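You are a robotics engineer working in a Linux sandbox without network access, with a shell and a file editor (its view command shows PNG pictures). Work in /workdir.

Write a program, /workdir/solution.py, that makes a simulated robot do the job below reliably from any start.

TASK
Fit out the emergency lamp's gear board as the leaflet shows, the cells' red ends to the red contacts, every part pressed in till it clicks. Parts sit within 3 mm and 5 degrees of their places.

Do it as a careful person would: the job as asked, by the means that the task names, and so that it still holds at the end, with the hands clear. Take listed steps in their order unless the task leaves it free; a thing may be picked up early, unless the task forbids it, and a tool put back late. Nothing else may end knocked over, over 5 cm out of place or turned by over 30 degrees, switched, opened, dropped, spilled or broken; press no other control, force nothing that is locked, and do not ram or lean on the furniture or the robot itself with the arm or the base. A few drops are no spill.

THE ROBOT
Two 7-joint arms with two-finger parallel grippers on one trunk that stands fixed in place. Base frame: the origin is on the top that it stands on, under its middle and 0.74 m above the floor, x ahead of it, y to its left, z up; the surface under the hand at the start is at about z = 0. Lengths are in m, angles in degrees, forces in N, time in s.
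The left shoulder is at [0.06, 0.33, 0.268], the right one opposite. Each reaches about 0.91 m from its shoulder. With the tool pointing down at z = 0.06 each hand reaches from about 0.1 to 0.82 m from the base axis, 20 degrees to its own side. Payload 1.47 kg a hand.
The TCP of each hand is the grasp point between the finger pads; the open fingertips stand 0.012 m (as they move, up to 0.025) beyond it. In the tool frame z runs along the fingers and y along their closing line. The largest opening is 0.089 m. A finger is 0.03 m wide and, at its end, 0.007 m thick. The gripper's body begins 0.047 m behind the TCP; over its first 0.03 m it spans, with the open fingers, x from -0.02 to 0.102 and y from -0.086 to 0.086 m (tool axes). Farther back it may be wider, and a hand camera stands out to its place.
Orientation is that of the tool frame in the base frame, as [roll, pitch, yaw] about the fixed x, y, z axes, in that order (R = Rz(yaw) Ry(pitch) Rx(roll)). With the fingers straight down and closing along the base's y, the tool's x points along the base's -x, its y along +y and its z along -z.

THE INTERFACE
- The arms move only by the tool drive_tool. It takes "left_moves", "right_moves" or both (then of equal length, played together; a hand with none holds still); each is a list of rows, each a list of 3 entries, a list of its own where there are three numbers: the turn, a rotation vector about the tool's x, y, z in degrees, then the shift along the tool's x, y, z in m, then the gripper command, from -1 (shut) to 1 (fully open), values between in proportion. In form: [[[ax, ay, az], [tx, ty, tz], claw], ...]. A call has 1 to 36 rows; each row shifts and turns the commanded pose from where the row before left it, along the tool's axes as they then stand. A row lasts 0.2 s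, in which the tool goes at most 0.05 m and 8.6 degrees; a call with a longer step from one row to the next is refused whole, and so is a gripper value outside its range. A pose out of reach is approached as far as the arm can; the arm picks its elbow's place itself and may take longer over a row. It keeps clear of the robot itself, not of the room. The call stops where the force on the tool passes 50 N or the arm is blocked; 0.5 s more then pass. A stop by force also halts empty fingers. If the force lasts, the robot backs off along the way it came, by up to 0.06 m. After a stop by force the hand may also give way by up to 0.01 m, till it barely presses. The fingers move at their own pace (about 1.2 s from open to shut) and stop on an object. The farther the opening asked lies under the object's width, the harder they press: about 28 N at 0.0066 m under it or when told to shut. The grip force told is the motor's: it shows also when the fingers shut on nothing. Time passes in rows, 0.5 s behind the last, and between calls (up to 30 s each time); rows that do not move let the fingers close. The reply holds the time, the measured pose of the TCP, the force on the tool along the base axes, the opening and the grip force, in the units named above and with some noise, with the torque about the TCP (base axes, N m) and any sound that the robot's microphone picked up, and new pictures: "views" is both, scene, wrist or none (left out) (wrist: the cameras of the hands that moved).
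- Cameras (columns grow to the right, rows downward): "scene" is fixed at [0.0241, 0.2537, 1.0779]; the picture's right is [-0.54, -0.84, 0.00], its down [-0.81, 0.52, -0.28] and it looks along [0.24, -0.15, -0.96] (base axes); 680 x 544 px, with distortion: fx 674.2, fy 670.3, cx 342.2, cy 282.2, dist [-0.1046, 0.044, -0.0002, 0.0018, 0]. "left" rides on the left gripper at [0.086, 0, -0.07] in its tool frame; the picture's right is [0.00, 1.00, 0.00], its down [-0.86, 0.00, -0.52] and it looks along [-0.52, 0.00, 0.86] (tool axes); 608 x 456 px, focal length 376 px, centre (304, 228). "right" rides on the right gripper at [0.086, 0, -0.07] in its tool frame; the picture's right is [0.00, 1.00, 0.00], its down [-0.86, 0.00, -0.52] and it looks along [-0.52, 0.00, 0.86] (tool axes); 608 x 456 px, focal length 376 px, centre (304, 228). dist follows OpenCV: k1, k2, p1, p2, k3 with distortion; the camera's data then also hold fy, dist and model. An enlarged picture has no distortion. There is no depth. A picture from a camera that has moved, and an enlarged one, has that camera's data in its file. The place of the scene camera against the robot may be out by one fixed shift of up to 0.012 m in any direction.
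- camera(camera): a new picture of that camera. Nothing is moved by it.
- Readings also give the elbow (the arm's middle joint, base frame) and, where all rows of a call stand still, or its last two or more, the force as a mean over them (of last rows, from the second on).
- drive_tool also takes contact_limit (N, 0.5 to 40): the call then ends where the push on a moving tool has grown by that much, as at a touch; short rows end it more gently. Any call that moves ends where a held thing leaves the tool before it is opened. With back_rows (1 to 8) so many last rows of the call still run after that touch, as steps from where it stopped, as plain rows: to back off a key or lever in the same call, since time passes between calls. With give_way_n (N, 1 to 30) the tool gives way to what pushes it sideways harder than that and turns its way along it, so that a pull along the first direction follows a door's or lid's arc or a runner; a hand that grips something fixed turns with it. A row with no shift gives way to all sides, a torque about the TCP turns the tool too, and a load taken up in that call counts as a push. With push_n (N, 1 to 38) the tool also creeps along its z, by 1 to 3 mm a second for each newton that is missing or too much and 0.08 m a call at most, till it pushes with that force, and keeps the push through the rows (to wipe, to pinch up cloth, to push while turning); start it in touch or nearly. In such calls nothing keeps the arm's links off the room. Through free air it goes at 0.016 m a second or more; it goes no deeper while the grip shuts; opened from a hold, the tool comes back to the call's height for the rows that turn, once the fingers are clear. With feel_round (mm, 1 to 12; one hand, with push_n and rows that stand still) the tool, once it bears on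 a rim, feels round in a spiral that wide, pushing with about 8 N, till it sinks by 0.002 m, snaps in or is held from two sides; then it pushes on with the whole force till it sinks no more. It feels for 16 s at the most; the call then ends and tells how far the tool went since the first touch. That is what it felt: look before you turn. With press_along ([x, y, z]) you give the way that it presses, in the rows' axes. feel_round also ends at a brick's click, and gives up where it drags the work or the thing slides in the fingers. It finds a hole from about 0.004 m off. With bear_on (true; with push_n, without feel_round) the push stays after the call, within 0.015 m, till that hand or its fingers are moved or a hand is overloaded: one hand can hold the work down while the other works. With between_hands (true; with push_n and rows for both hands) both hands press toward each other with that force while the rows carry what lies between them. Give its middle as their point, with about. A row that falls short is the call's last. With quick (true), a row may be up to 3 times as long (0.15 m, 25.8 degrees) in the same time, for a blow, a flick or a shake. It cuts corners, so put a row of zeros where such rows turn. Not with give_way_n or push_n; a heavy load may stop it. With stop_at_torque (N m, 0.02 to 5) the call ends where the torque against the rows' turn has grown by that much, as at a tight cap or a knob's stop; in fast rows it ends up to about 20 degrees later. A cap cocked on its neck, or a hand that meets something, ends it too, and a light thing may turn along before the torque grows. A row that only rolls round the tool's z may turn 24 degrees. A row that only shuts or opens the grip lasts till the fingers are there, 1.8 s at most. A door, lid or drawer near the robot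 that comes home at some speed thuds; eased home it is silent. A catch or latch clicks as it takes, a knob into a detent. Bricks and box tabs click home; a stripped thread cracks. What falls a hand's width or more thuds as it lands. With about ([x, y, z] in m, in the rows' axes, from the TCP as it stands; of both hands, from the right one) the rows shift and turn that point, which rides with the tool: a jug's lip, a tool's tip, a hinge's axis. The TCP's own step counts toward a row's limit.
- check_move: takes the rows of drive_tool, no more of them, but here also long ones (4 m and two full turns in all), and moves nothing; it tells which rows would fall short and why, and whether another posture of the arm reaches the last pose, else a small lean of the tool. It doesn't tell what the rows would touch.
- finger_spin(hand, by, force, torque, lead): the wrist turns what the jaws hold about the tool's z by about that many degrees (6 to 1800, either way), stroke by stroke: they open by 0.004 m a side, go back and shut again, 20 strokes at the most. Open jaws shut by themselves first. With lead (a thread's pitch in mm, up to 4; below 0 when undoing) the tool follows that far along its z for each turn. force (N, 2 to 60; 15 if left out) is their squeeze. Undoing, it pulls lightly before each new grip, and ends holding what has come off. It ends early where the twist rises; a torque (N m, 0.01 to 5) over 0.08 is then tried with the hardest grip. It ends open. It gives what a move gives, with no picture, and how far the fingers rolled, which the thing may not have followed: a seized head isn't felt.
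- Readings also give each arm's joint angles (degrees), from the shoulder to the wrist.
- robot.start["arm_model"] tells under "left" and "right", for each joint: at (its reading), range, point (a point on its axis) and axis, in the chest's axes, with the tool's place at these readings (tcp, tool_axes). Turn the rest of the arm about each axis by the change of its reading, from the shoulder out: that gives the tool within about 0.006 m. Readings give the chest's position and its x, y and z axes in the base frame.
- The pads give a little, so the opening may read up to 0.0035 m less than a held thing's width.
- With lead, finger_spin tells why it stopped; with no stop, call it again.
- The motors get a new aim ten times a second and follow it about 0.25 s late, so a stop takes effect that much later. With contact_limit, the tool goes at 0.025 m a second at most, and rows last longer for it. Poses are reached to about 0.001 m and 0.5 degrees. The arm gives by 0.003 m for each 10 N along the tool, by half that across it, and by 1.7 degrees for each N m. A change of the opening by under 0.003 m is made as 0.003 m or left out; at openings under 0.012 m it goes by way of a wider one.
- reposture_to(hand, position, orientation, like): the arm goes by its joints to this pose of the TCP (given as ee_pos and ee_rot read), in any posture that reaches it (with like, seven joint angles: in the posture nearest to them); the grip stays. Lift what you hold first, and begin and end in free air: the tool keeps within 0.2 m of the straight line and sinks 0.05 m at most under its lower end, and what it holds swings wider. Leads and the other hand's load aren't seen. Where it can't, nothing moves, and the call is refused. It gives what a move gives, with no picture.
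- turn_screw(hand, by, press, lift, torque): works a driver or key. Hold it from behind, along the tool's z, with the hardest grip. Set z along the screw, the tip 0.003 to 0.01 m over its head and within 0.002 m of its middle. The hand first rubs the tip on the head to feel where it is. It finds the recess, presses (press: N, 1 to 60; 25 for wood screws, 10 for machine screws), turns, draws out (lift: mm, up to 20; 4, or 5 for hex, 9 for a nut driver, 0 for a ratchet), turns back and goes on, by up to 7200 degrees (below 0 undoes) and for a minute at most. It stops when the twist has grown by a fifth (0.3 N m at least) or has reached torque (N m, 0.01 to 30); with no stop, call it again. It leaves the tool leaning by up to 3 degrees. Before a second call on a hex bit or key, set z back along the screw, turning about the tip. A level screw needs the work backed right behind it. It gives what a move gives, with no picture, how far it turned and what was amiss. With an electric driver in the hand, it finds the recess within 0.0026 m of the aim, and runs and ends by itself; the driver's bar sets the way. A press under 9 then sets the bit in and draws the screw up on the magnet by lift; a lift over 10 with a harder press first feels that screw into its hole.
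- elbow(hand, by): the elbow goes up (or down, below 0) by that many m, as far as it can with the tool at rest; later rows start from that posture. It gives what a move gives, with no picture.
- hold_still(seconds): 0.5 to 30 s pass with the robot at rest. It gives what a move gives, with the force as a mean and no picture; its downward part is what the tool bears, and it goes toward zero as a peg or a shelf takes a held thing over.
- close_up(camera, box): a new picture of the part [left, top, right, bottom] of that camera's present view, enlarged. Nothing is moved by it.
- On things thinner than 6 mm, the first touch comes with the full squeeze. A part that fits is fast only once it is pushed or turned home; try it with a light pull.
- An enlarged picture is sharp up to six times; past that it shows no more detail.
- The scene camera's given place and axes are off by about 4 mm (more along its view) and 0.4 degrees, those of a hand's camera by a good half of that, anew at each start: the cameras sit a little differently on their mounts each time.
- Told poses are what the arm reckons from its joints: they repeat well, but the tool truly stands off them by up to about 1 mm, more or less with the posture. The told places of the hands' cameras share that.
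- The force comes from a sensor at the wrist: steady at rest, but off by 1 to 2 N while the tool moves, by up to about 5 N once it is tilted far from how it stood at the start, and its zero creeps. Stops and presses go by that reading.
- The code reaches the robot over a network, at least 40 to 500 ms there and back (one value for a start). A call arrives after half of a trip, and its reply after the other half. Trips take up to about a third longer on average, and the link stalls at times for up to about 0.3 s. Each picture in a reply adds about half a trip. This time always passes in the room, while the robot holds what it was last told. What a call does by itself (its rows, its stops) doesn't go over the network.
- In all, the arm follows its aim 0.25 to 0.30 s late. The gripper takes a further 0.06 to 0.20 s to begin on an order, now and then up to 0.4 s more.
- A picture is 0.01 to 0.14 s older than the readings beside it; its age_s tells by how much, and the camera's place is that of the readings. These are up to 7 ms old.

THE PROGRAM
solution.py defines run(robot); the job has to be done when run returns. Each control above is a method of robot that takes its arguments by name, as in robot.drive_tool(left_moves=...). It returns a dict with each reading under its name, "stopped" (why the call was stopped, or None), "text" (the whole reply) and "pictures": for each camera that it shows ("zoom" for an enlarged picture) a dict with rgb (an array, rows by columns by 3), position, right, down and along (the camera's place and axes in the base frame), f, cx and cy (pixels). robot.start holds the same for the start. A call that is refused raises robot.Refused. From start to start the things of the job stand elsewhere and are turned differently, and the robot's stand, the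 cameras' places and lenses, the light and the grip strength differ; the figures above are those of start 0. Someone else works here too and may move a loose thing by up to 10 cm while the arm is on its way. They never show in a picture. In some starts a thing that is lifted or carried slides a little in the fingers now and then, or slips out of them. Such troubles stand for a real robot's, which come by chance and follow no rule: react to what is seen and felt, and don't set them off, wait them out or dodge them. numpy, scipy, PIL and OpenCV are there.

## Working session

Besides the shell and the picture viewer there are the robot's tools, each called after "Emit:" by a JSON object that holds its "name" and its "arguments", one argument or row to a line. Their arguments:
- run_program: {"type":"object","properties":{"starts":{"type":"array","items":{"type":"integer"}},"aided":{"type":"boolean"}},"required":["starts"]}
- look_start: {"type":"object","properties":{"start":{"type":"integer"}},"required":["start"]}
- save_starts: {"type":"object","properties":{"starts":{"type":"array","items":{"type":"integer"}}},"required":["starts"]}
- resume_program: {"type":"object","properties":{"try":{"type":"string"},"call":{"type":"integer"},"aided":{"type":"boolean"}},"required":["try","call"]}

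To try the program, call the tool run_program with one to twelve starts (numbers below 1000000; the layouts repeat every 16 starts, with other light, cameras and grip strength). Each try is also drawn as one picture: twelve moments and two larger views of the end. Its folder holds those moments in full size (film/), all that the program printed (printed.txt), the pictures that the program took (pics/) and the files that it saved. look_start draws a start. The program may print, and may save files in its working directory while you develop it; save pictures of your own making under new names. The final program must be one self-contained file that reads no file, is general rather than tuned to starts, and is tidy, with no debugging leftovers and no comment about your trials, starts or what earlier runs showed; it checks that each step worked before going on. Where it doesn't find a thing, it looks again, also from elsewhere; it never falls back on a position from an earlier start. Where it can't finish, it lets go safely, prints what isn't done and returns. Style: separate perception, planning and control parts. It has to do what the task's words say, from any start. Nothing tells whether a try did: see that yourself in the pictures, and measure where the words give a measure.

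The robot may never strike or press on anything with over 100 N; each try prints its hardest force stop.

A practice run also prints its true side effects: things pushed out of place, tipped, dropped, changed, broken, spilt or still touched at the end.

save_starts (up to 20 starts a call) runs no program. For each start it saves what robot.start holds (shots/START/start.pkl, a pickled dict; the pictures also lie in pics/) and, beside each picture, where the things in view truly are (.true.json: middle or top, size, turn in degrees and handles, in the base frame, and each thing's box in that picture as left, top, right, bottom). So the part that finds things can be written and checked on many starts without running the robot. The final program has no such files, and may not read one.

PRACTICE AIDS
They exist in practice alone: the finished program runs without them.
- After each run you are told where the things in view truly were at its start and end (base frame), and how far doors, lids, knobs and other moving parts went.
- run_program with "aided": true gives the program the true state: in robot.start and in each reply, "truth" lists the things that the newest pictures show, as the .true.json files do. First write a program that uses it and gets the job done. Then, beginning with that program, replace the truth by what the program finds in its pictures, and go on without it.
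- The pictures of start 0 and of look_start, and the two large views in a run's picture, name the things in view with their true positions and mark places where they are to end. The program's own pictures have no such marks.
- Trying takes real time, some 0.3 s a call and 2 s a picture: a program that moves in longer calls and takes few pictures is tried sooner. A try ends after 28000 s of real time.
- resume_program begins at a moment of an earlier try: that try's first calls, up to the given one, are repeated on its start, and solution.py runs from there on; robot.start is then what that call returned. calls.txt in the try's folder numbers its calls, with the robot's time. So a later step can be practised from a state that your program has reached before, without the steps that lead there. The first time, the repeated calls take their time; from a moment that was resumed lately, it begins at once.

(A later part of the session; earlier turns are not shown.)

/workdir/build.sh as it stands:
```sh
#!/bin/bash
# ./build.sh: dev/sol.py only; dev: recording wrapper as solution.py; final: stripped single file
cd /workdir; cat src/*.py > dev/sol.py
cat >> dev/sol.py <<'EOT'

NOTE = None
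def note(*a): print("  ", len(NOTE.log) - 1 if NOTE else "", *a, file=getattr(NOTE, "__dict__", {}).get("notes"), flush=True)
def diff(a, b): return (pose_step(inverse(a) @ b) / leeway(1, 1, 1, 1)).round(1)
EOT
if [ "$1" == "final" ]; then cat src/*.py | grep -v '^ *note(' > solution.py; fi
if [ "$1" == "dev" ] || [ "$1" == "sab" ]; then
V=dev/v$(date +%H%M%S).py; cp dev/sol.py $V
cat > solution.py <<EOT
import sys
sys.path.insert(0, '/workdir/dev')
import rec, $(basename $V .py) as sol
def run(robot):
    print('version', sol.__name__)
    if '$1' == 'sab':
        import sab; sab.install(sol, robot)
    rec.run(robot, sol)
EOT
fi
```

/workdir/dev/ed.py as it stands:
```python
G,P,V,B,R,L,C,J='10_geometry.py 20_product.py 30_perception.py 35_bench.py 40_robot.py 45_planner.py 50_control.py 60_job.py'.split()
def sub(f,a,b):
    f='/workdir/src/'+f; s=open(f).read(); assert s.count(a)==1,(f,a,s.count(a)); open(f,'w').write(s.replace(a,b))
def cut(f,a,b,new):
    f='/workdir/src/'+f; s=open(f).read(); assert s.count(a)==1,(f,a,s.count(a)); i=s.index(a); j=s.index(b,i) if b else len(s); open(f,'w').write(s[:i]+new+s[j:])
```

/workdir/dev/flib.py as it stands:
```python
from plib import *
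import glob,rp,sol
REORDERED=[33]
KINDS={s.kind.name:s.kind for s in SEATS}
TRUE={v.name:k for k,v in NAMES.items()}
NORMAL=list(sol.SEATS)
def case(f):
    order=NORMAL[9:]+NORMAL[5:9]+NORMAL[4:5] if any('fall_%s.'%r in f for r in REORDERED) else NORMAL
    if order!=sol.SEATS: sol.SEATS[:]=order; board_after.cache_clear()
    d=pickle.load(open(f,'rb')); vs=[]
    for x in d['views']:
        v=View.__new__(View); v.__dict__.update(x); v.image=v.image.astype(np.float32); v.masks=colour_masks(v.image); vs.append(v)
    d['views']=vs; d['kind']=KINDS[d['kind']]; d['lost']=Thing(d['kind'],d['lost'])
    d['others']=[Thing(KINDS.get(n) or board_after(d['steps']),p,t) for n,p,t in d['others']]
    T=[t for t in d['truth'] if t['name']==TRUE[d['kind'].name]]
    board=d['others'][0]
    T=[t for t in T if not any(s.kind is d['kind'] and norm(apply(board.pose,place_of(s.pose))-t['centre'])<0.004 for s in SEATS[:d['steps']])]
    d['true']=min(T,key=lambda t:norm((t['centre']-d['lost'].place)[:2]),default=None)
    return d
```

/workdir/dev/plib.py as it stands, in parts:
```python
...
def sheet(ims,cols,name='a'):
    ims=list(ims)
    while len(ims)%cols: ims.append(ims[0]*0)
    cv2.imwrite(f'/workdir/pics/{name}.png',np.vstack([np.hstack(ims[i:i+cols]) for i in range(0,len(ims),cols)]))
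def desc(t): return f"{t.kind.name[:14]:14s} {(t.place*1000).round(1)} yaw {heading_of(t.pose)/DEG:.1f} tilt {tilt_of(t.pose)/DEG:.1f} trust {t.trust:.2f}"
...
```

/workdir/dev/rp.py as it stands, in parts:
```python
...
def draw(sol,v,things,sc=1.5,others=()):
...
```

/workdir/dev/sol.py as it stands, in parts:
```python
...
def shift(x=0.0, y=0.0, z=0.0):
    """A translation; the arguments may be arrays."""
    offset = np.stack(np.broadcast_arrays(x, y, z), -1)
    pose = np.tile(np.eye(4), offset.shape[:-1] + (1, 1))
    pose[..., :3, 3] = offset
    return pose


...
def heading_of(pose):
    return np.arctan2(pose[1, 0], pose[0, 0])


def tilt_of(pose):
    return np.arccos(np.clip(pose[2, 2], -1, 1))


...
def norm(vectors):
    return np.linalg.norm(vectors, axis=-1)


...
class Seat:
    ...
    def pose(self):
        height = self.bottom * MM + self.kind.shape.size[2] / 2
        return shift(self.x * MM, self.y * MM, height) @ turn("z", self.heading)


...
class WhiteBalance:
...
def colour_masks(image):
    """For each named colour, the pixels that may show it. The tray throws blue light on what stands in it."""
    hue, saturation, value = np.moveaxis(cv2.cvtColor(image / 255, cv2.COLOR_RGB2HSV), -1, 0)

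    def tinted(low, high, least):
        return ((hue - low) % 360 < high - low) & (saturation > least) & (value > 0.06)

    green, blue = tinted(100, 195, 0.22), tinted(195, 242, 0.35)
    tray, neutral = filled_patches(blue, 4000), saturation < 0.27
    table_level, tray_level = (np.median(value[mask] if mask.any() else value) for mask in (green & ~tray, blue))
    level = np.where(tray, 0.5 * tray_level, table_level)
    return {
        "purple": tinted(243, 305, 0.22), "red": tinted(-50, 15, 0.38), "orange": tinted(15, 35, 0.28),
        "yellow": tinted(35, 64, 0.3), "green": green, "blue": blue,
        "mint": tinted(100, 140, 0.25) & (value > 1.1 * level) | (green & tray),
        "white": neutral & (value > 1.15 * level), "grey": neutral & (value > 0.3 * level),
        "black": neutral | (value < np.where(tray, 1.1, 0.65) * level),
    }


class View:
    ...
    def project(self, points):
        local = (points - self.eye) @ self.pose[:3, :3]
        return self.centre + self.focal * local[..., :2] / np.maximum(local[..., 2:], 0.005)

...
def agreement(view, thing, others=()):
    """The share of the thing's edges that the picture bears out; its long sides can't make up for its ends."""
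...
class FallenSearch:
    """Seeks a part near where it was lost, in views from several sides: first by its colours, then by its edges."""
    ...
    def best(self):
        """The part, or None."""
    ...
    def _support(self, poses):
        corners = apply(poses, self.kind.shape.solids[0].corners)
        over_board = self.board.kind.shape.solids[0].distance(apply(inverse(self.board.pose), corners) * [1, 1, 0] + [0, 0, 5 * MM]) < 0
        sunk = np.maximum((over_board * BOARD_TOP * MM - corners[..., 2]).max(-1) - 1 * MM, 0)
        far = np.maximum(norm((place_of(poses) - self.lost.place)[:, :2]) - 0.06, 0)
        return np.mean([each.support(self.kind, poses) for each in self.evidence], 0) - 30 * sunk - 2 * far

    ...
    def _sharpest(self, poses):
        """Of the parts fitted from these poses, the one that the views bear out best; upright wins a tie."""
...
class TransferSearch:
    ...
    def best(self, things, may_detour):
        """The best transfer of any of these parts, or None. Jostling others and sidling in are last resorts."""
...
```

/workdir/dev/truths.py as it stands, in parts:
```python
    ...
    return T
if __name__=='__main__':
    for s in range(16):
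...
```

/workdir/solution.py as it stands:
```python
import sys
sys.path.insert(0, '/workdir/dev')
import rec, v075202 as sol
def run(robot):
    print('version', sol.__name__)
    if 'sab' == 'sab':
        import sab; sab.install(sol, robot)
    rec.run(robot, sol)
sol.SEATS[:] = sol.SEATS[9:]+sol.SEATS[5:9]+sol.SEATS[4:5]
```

View /workdir/pics/a.png

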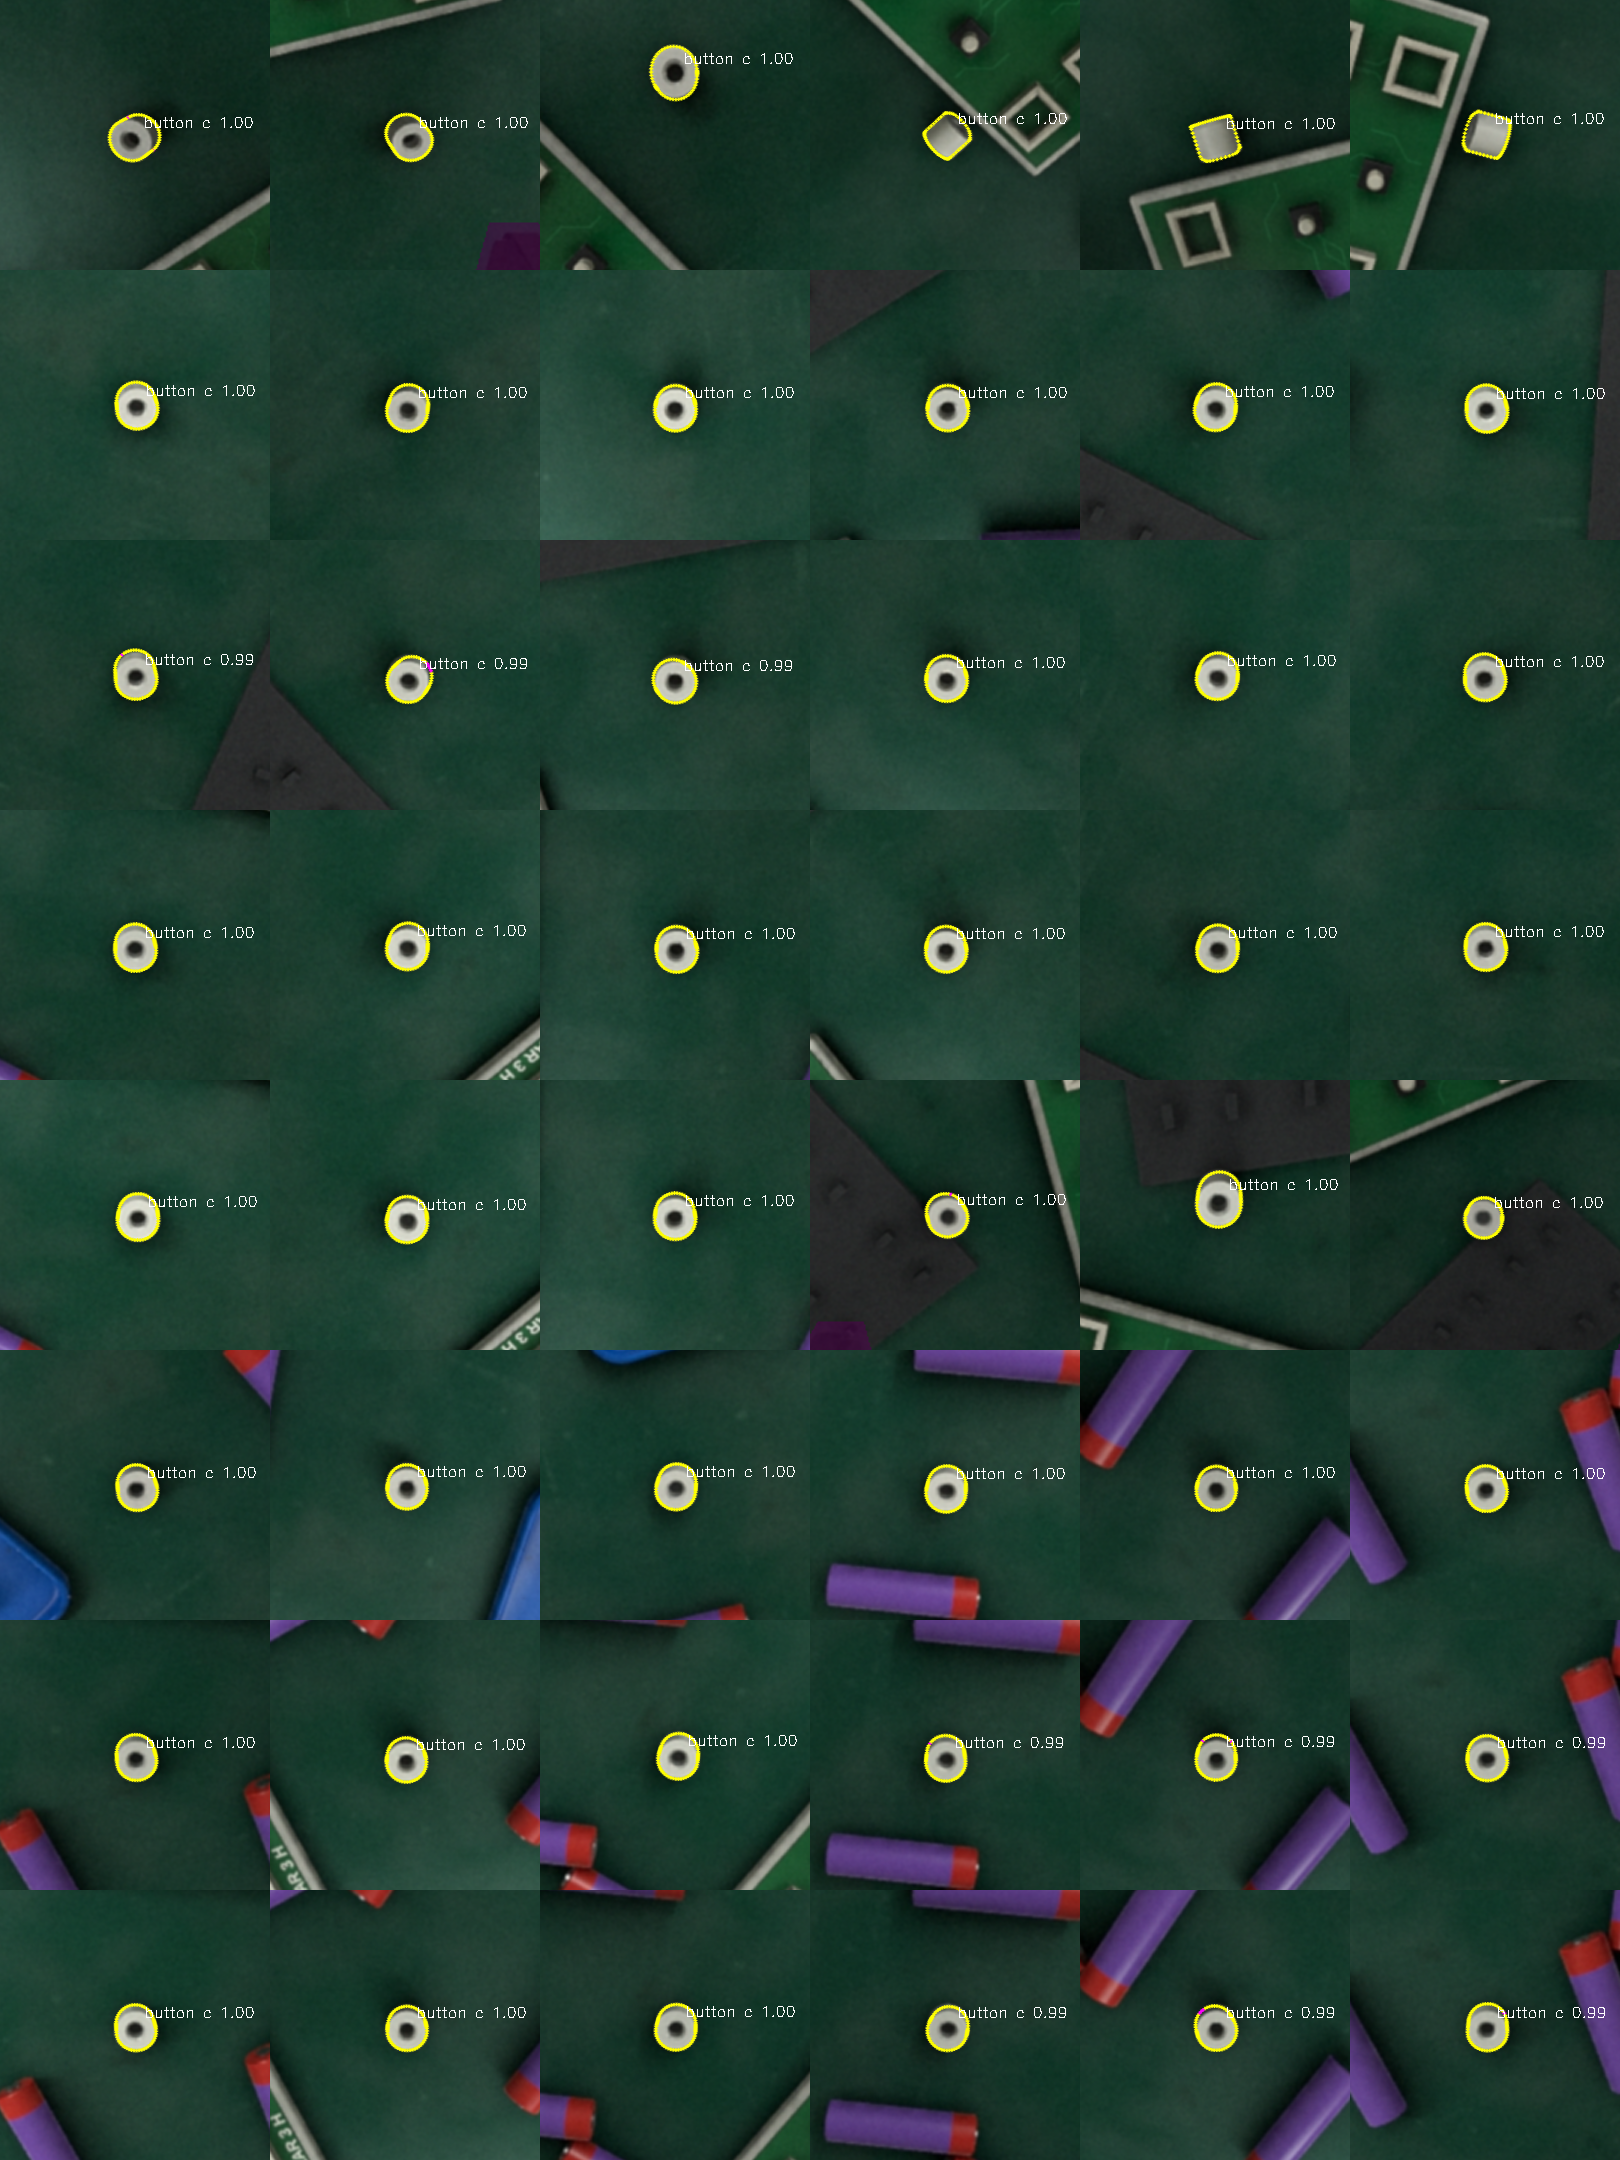

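```bash
cd /workdir/dev && cat > t27.py <<'EOF'
from flib import *
sol.note=lambda *a: None
ims=[]
for n in ['33.59_0137','33.76_0267','33.59_0069']:
    d=case(glob.glob('/workdir/data/fall_'+n+'*')[0]); S=FallenSearch(d['views'],d['lost'],d['others']); T=d['true']
    for rest in (UPSIDE_DOWN,UPRIGHT):
        t=S._sharpest([shift(*T['centre'])@rest]); print(desc(t),S._support(t.pose[None]),[round(agreement(v,t,d['others']),2) for v in d['views']])
        if rest is UPSIDE_DOWN:
          for v in d['views']:
            c=v.project(t.place).astype(int); k=6
            ims.append(rp.draw(sol,v,[t],k,d['others'])[(c[1]-25)*k:(c[1]+25)*k,(c[0]-25)*k:(c[0]+25)*k])
sheet(ims,3)
EOF
python t27.py
```

```text
button cap     [ 349.6 -118.5    6.6] yaw 3.6 tilt 178.9 trust 1.00 [0.6698] [np.float64(1.0), np.float64(1.0), np.float64(1.0)]
button cap     [ 349.6 -118.5    8.8] yaw 0.4 tilt 2.2 trust 1.00 [0.5605] [np.float64(1.0), np.float64(1.0), np.float64(1.0)]
button cap     [400.2 -49.8   6.8] yaw 1.3 tilt 179.5 trust 0.99 [0.631] [np.float64(0.99), np.float64(0.98), np.float64(0.99)]
button cap     [400.2 -49.9   9.2] yaw -0.5 tilt 3.3 trust 1.00 [0.6396] [np.float64(1.0), np.float64(1.0), np.float64(1.0)]
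button cap     [135.5  86.7   6.5] yaw 0.3 tilt 177.7 trust 0.97 [0.463] [np.float64(0.99), np.float64(0.93), np.float64(0.95)]
button cap     [135.5  86.7   8.4] yaw 1.2 tilt 1.8 trust 1.00 [0.4265] [np.float64(0.98), np.float64(1.0), np.float64(1.0)]
```

View /workdir/pics/a.png

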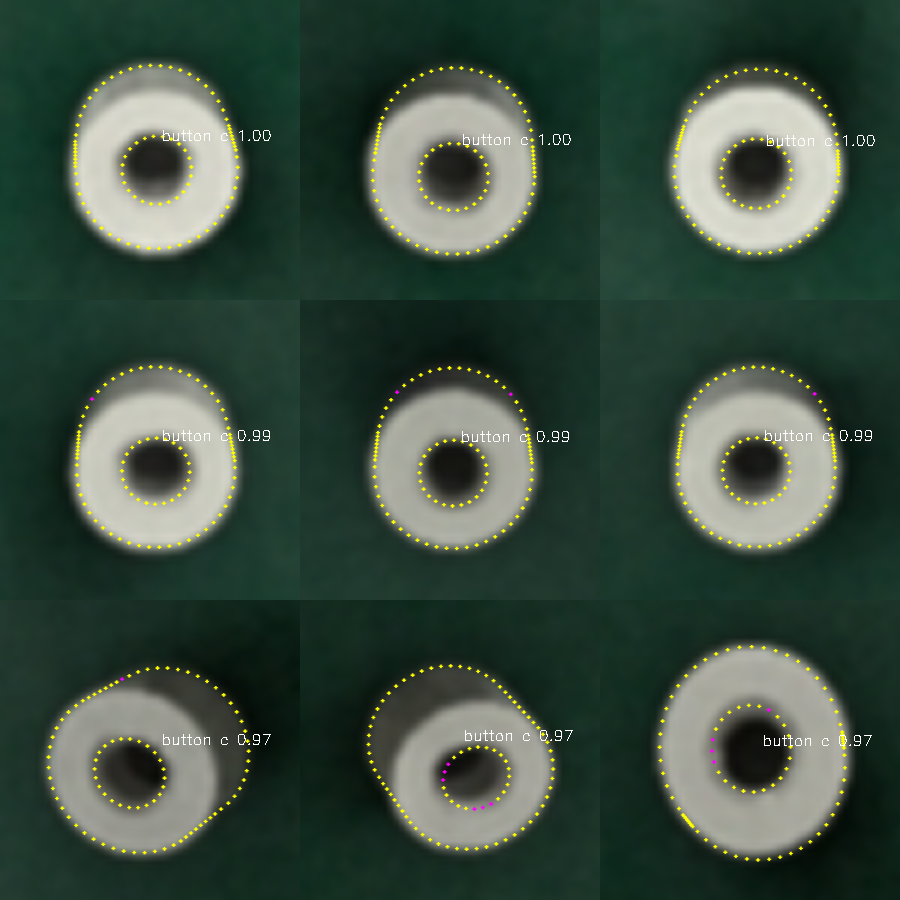

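```bash
cd /workdir/dev && cat > t28.py <<'EOF'
import os; os.environ['OMP_NUM_THREADS']='1'; os.environ['OPENBLAS_NUM_THREADS']='1'
from flib import *
from multiprocessing import Pool
cv2.setNumThreads(1)
def one(f):
    notes=[]; sol.note=lambda *a: notes.append(' '.join(map(str,a)))
    d=case(f); t0=time.time(); r=FallenSearch(d['views'],d['lost'],d['others']).best(); T=d['true']
    e=(r.place-T['centre'])*1000 if r and T else np.zeros(3)
    bad= not r or not T or norm(e)>2.5 or d['kind'] is not CELL and abs(tilt_of(r.pose)/DEG-T['tilt'])>6 and not (d['kind'] is CLAMP_BAR and abs(180-tilt_of(r.pose)/DEG-T['tilt'])<6)
    return bad, time.time()-t0, ' '.join(map(str,[f[19:-4],d['kind'].name[:8],notes[-1][7:],'true',T and ((np.array(T['centre'])*1000).round(),T['yaw'],T['tilt']),'lost',(d['lost'].place*1000).round(),'got',r and (e.round(1),round(heading_of(r.pose)/DEG),round(tilt_of(r.pose)/DEG))])).replace('array','')
if __name__=='__main__':
    fs=sorted(sum([glob.glob('/workdir/data/fall_'+a+'*') for a in sys.argv[1:] if a!='-v'],[]))
    R=Pool(2).map(one,fs,4)
    for b,t,s in R:
        if b or '-v' in sys.argv: print(s,'BAD'*bool(b))
    print(sum(bool(r[0]) for r in R),'bad of',len(R),'mean time',np.mean([r[1] for r in R]).round(1))
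EOF
time python t28.py 2 3 | grep -v 'button c.*180), lost' 
```

```text
26.0_0050 cell -0.44 0.25 -0.51 true (([424.,   0.,   9.]), -77.0, 0) lost [235. 222.  24.] got None BAD
26.13_0109 cell -0.09 0.61 -0.13 true (([488., 112.,   9.]), 109.0, 105) lost [314.   6.  71.] got None BAD
27.18_0532 narrow t 0.84 0.22 0.63 true (([169., 183.,  22.]), -45.0, 0) lost [176. 164.  22.] got None BAD
32.29_0035 cell -0.09 0.18 -0.13 true (([517., 421.,   9.]), 124.0, 82) lost [368. 342.  80.] got None BAD
33.33_0138 medium t 0.19 0.97 0.02 true (([203., 102.,  23.]), -95.0, 0) lost [202. 102.  41.] got None BAD
33.33_0241 medium t -0.08 0.19 -0.13 true (([203., 102.,  23.]), -95.0, 0) lost [ 228. -297.   15.] got None BAD
33.39_0424 relay -0.03 0.68 -0.05 true (([ 368., -462.,   14.]), 135.0, 90) lost [ 413. -301.   83.] got None BAD
33.40_0214 narrow t 0.44 0.67 0.26 true (([235., -36.,  19.]), 52.0, 90) lost [209. -41.  62.] got (([77.9, 48.2, -2.3]), -22, 92) BAD
33.40_0234 narrow t 0.6 0.12 0.5 true (([235., -36.,  19.]), 52.0, 90) lost [313.  11.  16.] got None BAD
33.40_0981 relay 0.07 0.88 -0.02 true (([273., -43.,  21.]), 74.0, 90) lost [ 366. -259.   18.] got None BAD
33.41_0288 narrow t 0.53 0.9 0.43 true (([ 168., -369.,    8.]), -121.0, 90) lost [ 204. -280.   79.] got (([-0.8, -1.5,  1.1]), 86, 77) BAD
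33.41_0433 narrow t 0.83 0.09 0.65 true (([ 168., -369.,    8.]), -121.0, 90) lost [314.  38.  15.] got None BAD
33.41_0513 narrow t 0.67 0.34 0.44 true (([ 168., -369.,    8.]), -121.0, 90) lost [149.  73.   0.] got None BAD
33.41_0695 narrow t 0.46 0.14 0.29 true (([ 168., -369.,    8.]), -121.0, 90) lost [305. 151.  15.] got None BAD
33.41_0815 narrow t 0.51 0.29 0.35 true (([ 168., -369.,    8.]), -121.0, 90) lost [316.  49.  15.] got None BAD
33.50_0158 medium t 0.42 0.57 0.39 true (([229., 153.,  19.]), -93.0, 90) lost [263. 128.  69.] got (([-1.7, -0.2,  7.4]), -168, 102) BAD
33.50_0288 wide ter 0.25 0.73 0.05 true (([186., 178.,  21.]), 65.0, 71) lost [231. 161.  69.] got None BAD
33.50_0594 relay 0.02 1.0 0.01 true (([399.,  23.,  15.]), -30.0, 0) lost [405.  34.  27.] got None BAD
33.59_0069 button c 0.8 1.0 0.47 true (([136.,  87.,   7.]), 22.0, 180) lost [195.  47.  80.] got (([-0.5, -0.3,  1.4]), -96, 2) BAD
33.59_0137 button c 0.88 1.0 0.58 true (([ 350., -118.,    7.]), -149.0, 180) lost [ 350. -125.   18.] got (([-0.4, -0.5,  1.9]), 141, 2) BAD
33.59_0206 button c 0.9 1.0 0.59 true (([300.,  75.,   7.]), -161.0, 180) lost [300.  75.   9.] got (([ 0.3, -0.2,  2.1]), 161, 3) BAD
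33.59_0357 button c 0.9 0.99 0.69 true (([300.,  75.,   7.]), -128.0, 180) lost [299.  75.   9.] got (([-1. , -0.7,  2.7]), -130, 10) BAD
33.59_0436 button c 0.94 1.0 0.63 true (([324.,   0.,   7.]), -179.0, 180) lost [324.  -0.   8.] got (([-0.2, -0.3,  2. ]), -152, 2) BAD
33.59_0671 button c 0.89 1.0 0.62 true (([299., -24.,   7.]), -62.0, 180) lost [299. -25.  54.] got (([ 0.2, -0.5,  2. ]), 154, 2) BAD
33.59_0731 button c 0.9 1.0 0.6 true (([300.,  50.,   7.]), -122.0, 180) lost [300.  50.   9.] got (([-0.4, -0.2,  2. ]), -175, 2) BAD
33.59_0929 button c 0.91 1.0 0.61 true (([300., -24.,   7.]), -46.0, 180) lost [300. -24.   9.] got (([-0.5,  0.4,  2.1]), -120, 1) BAD
33.76_0095 button c 0.93 1.0 0.71 true (([274.,  98.,   9.]), -100.0, 160) lost [252.  40.  72.] got (([ 0.6, -1. ,  1.4]), -20, 19) BAD
33.76_0164 button c 0.91 1.0 0.71 true (([ 377., -176.,    7.]), -91.0, 180) lost [ 375. -175.    8.] got (([0.4, 0.1, 1.6]), 155, 3) BAD
33.76_0267 button c 0.9 1.0 0.59 true (([400., -50.,   7.]), -59.0, 180) lost [401. -50.   8.] got (([0.2, 0.1, 2.3]), 150, 3) BAD
33.76_0320 button c 0.93 1.0 0.65 true (([350., -49.,   7.]), -86.0, 180) lost [350. -49.   9.] got (([-0.3, -0.3,  2.1]), 173, 3) BAD
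33.76_0374 button c 0.93 0.99 0.58 true (([400., -50.,   7.]), -68.0, 180) lost [401. -51.   9.] got (([0.1, 0. , 1.5]), 54, 1) BAD
33.76_0431 button c 0.91 1.0 0.6 true (([350., -50.,   7.]), -83.0, 180) lost [350. -50.   9.] got (([ 0. , -0.2,  2. ]), 67, 3) BAD
33.76_0489 button c 0.92 0.99 0.65 true (([399., -49.,   7.]), -57.0, 180) lost [399. -49.   9.] got (([-0.4,  0.2,  1.9]), 148, 6) BAD
33.76_0665 medium t 0.5 0.29 0.32 true (([216., -66.,  26.]), -168.0, 160) lost [236. -77.  69.] got None BAD
34 bad of 144 mean time 3.6
real	4m44.823s
user	9m8.010s
sys	0m4.994s
```

```bash
cd /workdir/dev && cat > t29.py <<'EOF'
from flib import *
sol.note=lambda *a: None
ims=[]
for n in sys.argv[1:]:
    d=case(glob.glob('/workdir/data/fall_'+n+'*')[0]); S=FallenSearch(d['views'],d['lost'],d['others']); T=d['true']
    for e in S.evidence:
        v=e.view; c=np.clip(v.project(np.array(T['centre'])).astype(int),130,[478,326]); sl=np.s_[c[1]-130:c[1]+130,c[0]-130:c[0]+130]
        ims.append((v.image[sl][...,::-1]*1.3).clip(0,255).astype(np.uint8))
        ims.append(np.repeat(((e.votes[d['kind'].shape.solids[0].colour][sl]+1)*127).astype(np.uint8)[...,None],3,2))
sheet(ims,6)
EOF
python t29.py 27.18_0532 33.33_0138 33.40_0214 33.50_0158 33.50_0288 33.76_0665
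```

```text
(no output)
```

View /workdir/pics/a.png

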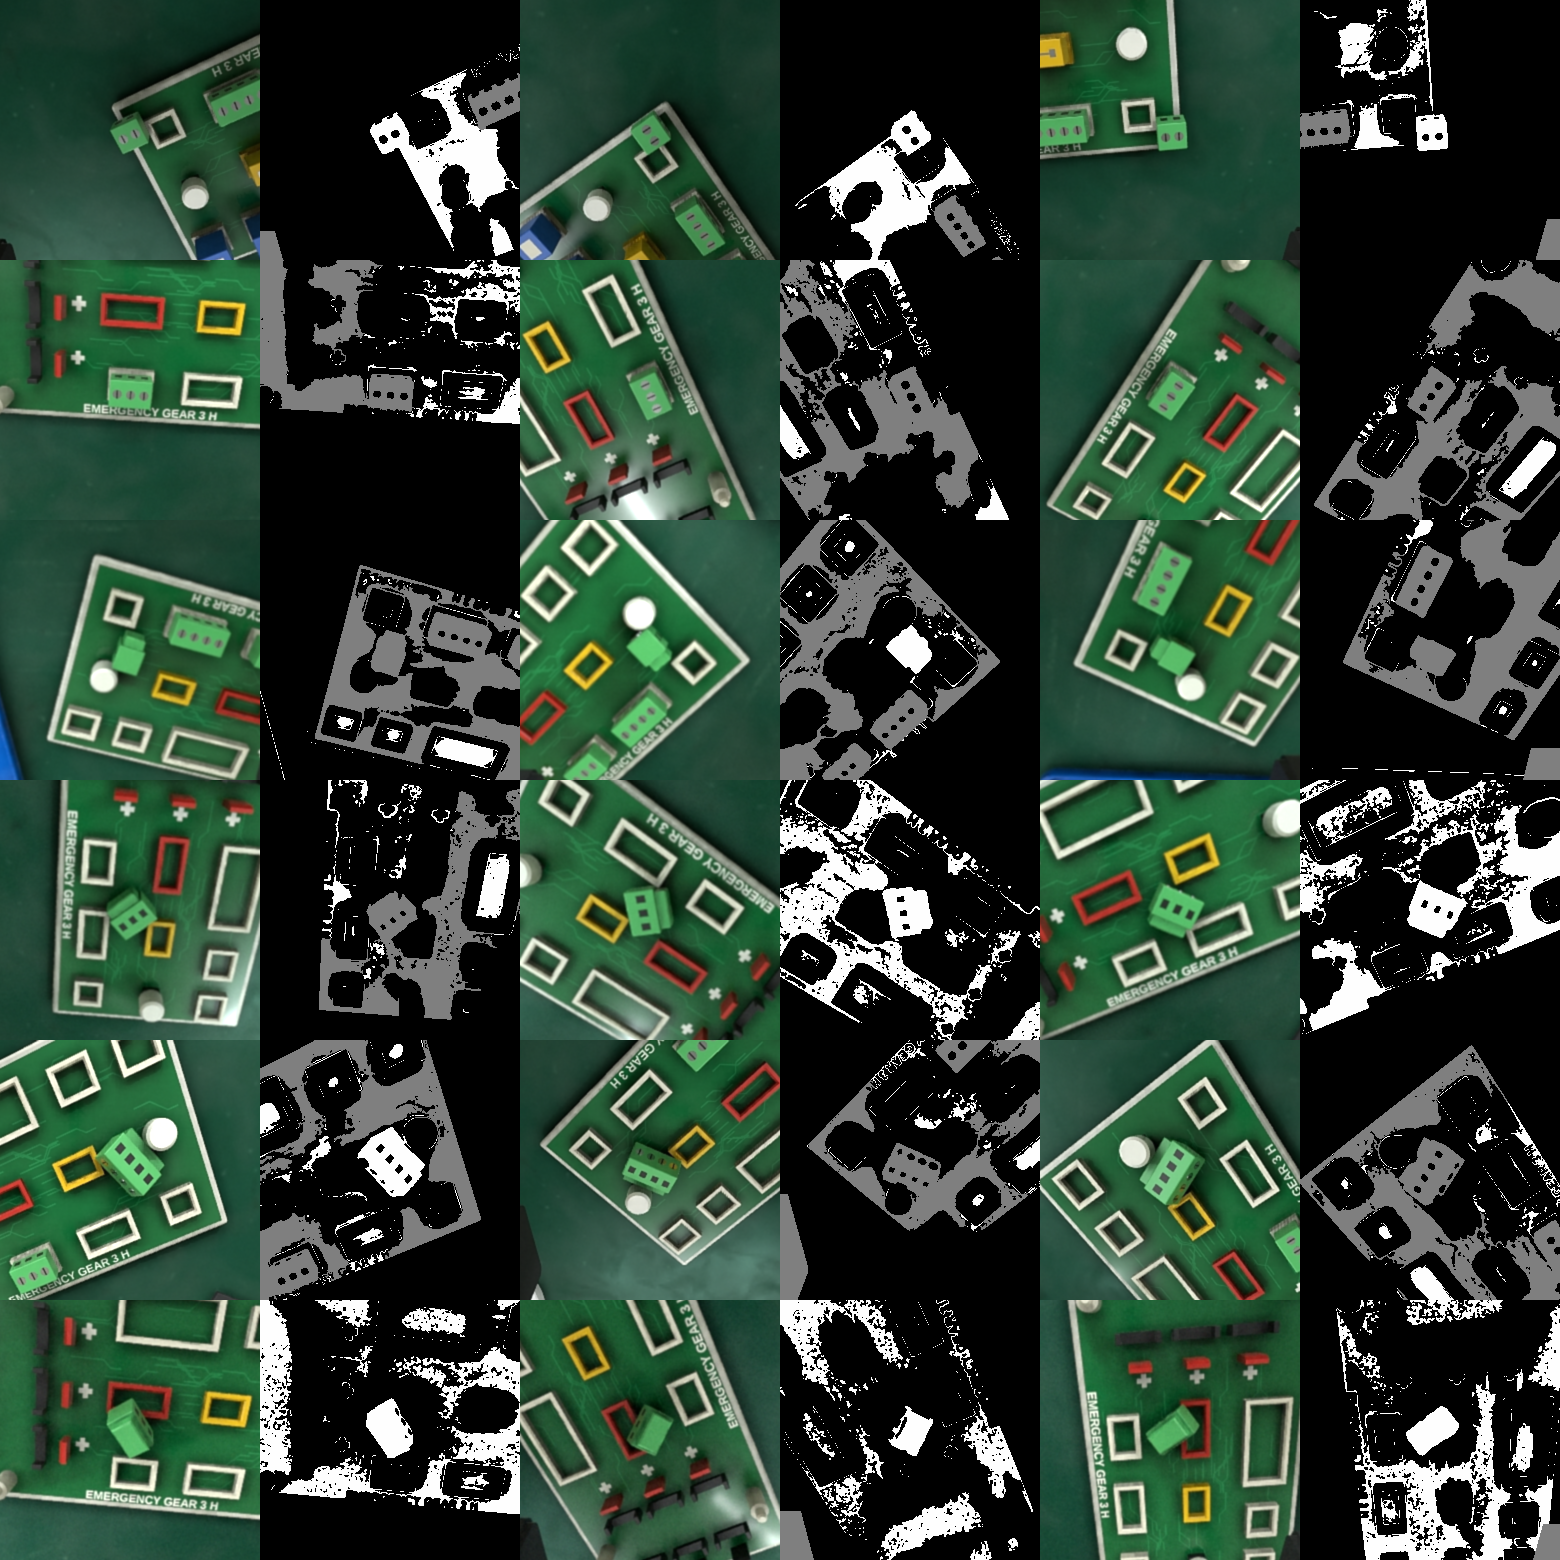

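```bash
cd /workdir/dev && cat > t30.py <<'EOF'
from flib import *
sol.note=lambda *a: None
import matplotlib
EOF
python t30.py 2>&1 | tail -1
cat > t30.py <<'EOF'
from flib import *
sol.note=lambda *a: None
class Ev(Evidence):
    def _votes(self,c,painted): self.painted=painted; return 0
rows=[]
for f in sorted(glob.glob('/workdir/data/fall_33*')+glob.glob('/workdir/data/fall_27*'))[::4]:
    d=case(f); v=d['views'][0]; e=Ev(v,d['kind'],d['others'])
    m=ndimage.binary_erosion(e.painted=='mint',iterations=2)&v.free&v.masks['green']; g=ndimage.binary_erosion(e.painted=='green',iterations=2)&v.free&v.masks['green']
    if m.sum()<100: continue
    def st(mask):
        p=v.image[mask]; return np.percentile(np.c_[p[:,0]/p[:,1],p[:,2]/p[:,1],(p[:,0]-p[:,2])/(p[:,1]-p[:,0]+1e-3),p[:,1]/100,p[:,0]/100],[10,50,90],axis=0).T.round(2)
    print(f[19:-4],'mint',*st(m),'\n            pcb ',*st(g))
EOF
python t30.py
```

```text
ModuleNotFoundError: No module named 'matplotlib'
27.18_0532 mint [0.48 0.49 0.52] [0.54 0.57 0.59] [-0.16 -0.15 -0.08] [0.65 1.09 1.13] [0.34 0.54 0.57] 
            pcb  [0.31 0.44 0.62] [0.43 0.56 0.71] [-0.32 -0.24 -0.02] [0.29 0.46 0.64] [0.1  0.2  0.36]Traceback (most recent call last):
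  File "/workdir/dev/t30.py", line 12, in <module>
    print(f[19:-4],'mint',*st(m),'\n            pcb ',*st(g))
                                                       ~~^^^
  File "/workdir/dev/t30.py", line 11, in st
    p=v.image[mask]; return np.percentile(np.c_[p[:,0]/p[:,1],p[:,2]/p[:,1],(p[:,0]-p[:,2])/(p[:,1]-p[:,0]+1e-3),p[:,1]/100,p[:,0]/100],[10,50,90],axis=0).T.round(2)
                            ~~~~~~~~~~~~~^^^^^^^^^^^^^^^^^^^^^^^^^^^^^^^^^^^^^^^^^^^^^^^^^^^^^^^^^^^^^^^^^^^^^^^^^^^^^^^^^^^^^^^^^^^^^^^^^^^^^^^^^^^^^^^^^
    return _quantile_unchecked(
        a, q, axis, out, overwrite_input, method, keepdims, weights)
    return _ureduce(a,
                    func=_quantile_ureduce_func,
    ...<5 lines>...
                    overwrite_input=overwrite_input,
                    method=method)
    r = func(a, **kwargs)
    result = _quantile(arr,
                       quantiles=q,
    ...<2 lines>...
                       out=out,
                       weights=wgt)
    slices_having_nans = np.isnan(arr[-1, ...])
                                  ~~~^^^^^^^^^
IndexError: index -1 is out of bounds for axis 0 with size 0
```

```bash
cd /workdir/dev && sed -i 's/if m.sum()<100: continue/if m.sum()<100 or g.sum()<2000: continue/' t30.py && python t30.py
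```

```text
27.18_0532 mint [0.48 0.49 0.52] [0.54 0.57 0.59] [-0.16 -0.15 -0.08] [0.65 1.09 1.13] [0.34 0.54 0.57] 
            pcb  [0.31 0.44 0.62] [0.43 0.56 0.71] [-0.32 -0.24 -0.02] [0.29 0.46 0.64] [0.1  0.2  0.36]
33.39_0060 mint [0.35 0.63 0.68] [0.73 0.76 0.87] [-0.8  -0.33 -0.23] [0.5  1.35 1.62] [0.17 0.85 1.1 ] 
            pcb  [0.29 0.34 0.44] [0.51 0.55 0.59] [-0.34 -0.31 -0.25] [0.52 0.73 0.83] [0.17 0.25 0.34]
33.39_0556 mint [0.38 0.48 0.53] [0.45 0.56 0.6 ] [-0.17 -0.15 -0.06] [0.52 0.95 1.39] [0.21 0.46 0.71] 
            pcb  [0.32 0.4  0.57] [0.52 0.58 0.7 ] [-0.34 -0.3  -0.23] [0.49 0.68 0.8 ] [0.16 0.28 0.4 ]
33.40_0039 mint [0.37 0.51 0.54] [0.59 0.62 0.81] [-0.69 -0.16 -0.14] [0.62 1.54 1.62] [0.23 0.81 0.86] 
            pcb  [0.26 0.38 0.47] [0.51 0.55 0.59] [-0.35 -0.28 -0.2 ] [0.57 0.72 0.81] [0.19 0.26 0.32]
33.40_0234 mint [0.44 0.52 0.56] [0.46 0.59 0.63] [-0.16 -0.15 -0.02] [0.64 1.35 1.42] [0.29 0.69 0.79] 
            pcb  [0.29 0.38 0.52] [0.51 0.56 0.62] [-0.33 -0.29 -0.21] [0.51 0.69 0.82] [0.17 0.26 0.37]
33.40_0471 mint [0.48 0.5  0.53] [0.55 0.56 0.58] [-0.15 -0.14 -0.11] [0.98 1.23 1.26] [0.51 0.6  0.63] 
            pcb  [0.27 0.35 0.43] [0.49 0.53 0.57] [-0.33 -0.28 -0.22] [0.42 0.57 0.66] [0.12 0.19 0.26]
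33.41_0513 mint [0.47 0.48 0.53] [0.56 0.57 0.59] [-0.17 -0.16 -0.14] [1.01 1.37 1.43] [0.48 0.66 0.7 ] 
            pcb  [0.29 0.39 0.47] [0.53 0.56 0.61] [-0.35 -0.29 -0.23] [0.56 0.71 0.87] [0.18 0.27 0.38]
33.43_0414 mint [0.44 0.48 0.51] [0.52 0.56 0.58] [-0.17 -0.16 -0.11] [0.94 1.68 1.74] [0.45 0.8  0.86] 
            pcb  [0.31 0.42 0.5 ] [0.53 0.57 0.62] [-0.34 -0.27 -0.21] [0.66 0.85 1.  ] [0.22 0.35 0.44]
33.46_0359 mint [0.43 0.48 0.5 ] [0.48 0.56 0.59] [-0.18 -0.16 -0.08] [0.69 1.36 1.44] [0.31 0.65 0.71] 
            pcb  [0.28 0.37 0.47] [0.51 0.55 0.59] [-0.33 -0.27 -0.21] [0.52 0.66 0.77] [0.17 0.24 0.32]
33.50_0288 mint [0.49 0.5  0.54] [0.57 0.57 0.6 ] [-0.16 -0.15 -0.11] [1.14 1.59 1.62] [0.63 0.78 0.84] 
            pcb  [0.3  0.38 0.48] [0.53 0.56 0.61] [-0.35 -0.3  -0.22] [0.61 0.83 0.96] [0.21 0.31 0.43]
33.50_0732 mint [0.47 0.48 0.51] [0.56 0.57 0.58] [-0.17 -0.16 -0.15] [1.18 1.32 1.35] [0.57 0.63 0.66] 
            pcb  [0.32 0.38 0.47] [0.53 0.56 0.62] [-0.34 -0.3  -0.23] [0.44 0.62 0.77] [0.15 0.24 0.32]
33.68_0194 mint [0.38 0.52 0.55] [0.61 0.65 0.82] [-0.71 -0.26 -0.18] [0.76 1.92 2.  ] [0.29 1.03 1.08] 
            pcb  [0.4  0.47 0.51] [0.56 0.59 0.61] [-0.28 -0.24 -0.16] [0.81 0.91 1.03] [0.38 0.42 0.46]
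33.68_0570 mint [0.43 0.45 0.48] [0.53 0.55 0.57] [-0.18 -0.17 -0.15] [1.06 1.3  1.5 ] [0.46 0.59 0.72] 
            pcb  [0.18 0.46 0.52] [0.48 0.59 0.64] [-0.38 -0.25 -0.18] [0.61 0.75 0.9 ] [0.15 0.34 0.39]
33.76_0828 mint [0.39 0.66 0.71] [0.75 0.76 0.99] [-0.98 -0.29 -0.15] [0.68 1.52 1.85] [0.27 1.01 1.31] 
            pcb  [0.29 0.37 0.58] [0.52 0.56 0.69] [-0.35 -0.31 -0.24] [0.49 0.67 0.81] [0.17 0.24 0.44]
33.76_1066 mint [0.44 0.48 0.51] [0.53 0.57 0.59] [-0.18 -0.16 -0.14] [0.87 1.38 1.42] [0.38 0.67 0.71] 
            pcb  [0.27 0.37 0.44] [0.51 0.56 0.6 ] [-0.35 -0.31 -0.25] [0.44 0.63 0.75] [0.13 0.23 0.31]
```

```bash
cd /workdir/dev && cat > _e.py <<'EOF'
from ed import *
sub(V,'"mint": tinted(100, 140, 0.25) & (value > 1.1 * level)','"mint": tinted(100, 133.5, 0.25) & (value > 0.9 * level)')
EOF
python _e.py; cd ..; ./build.sh; cd dev; python t29.py 27.18_0532 33.33_0138 33.40_0214 33.50_0158 33.50_0288 33.76_0665 33.41_0288
```

```text
(no output)
```

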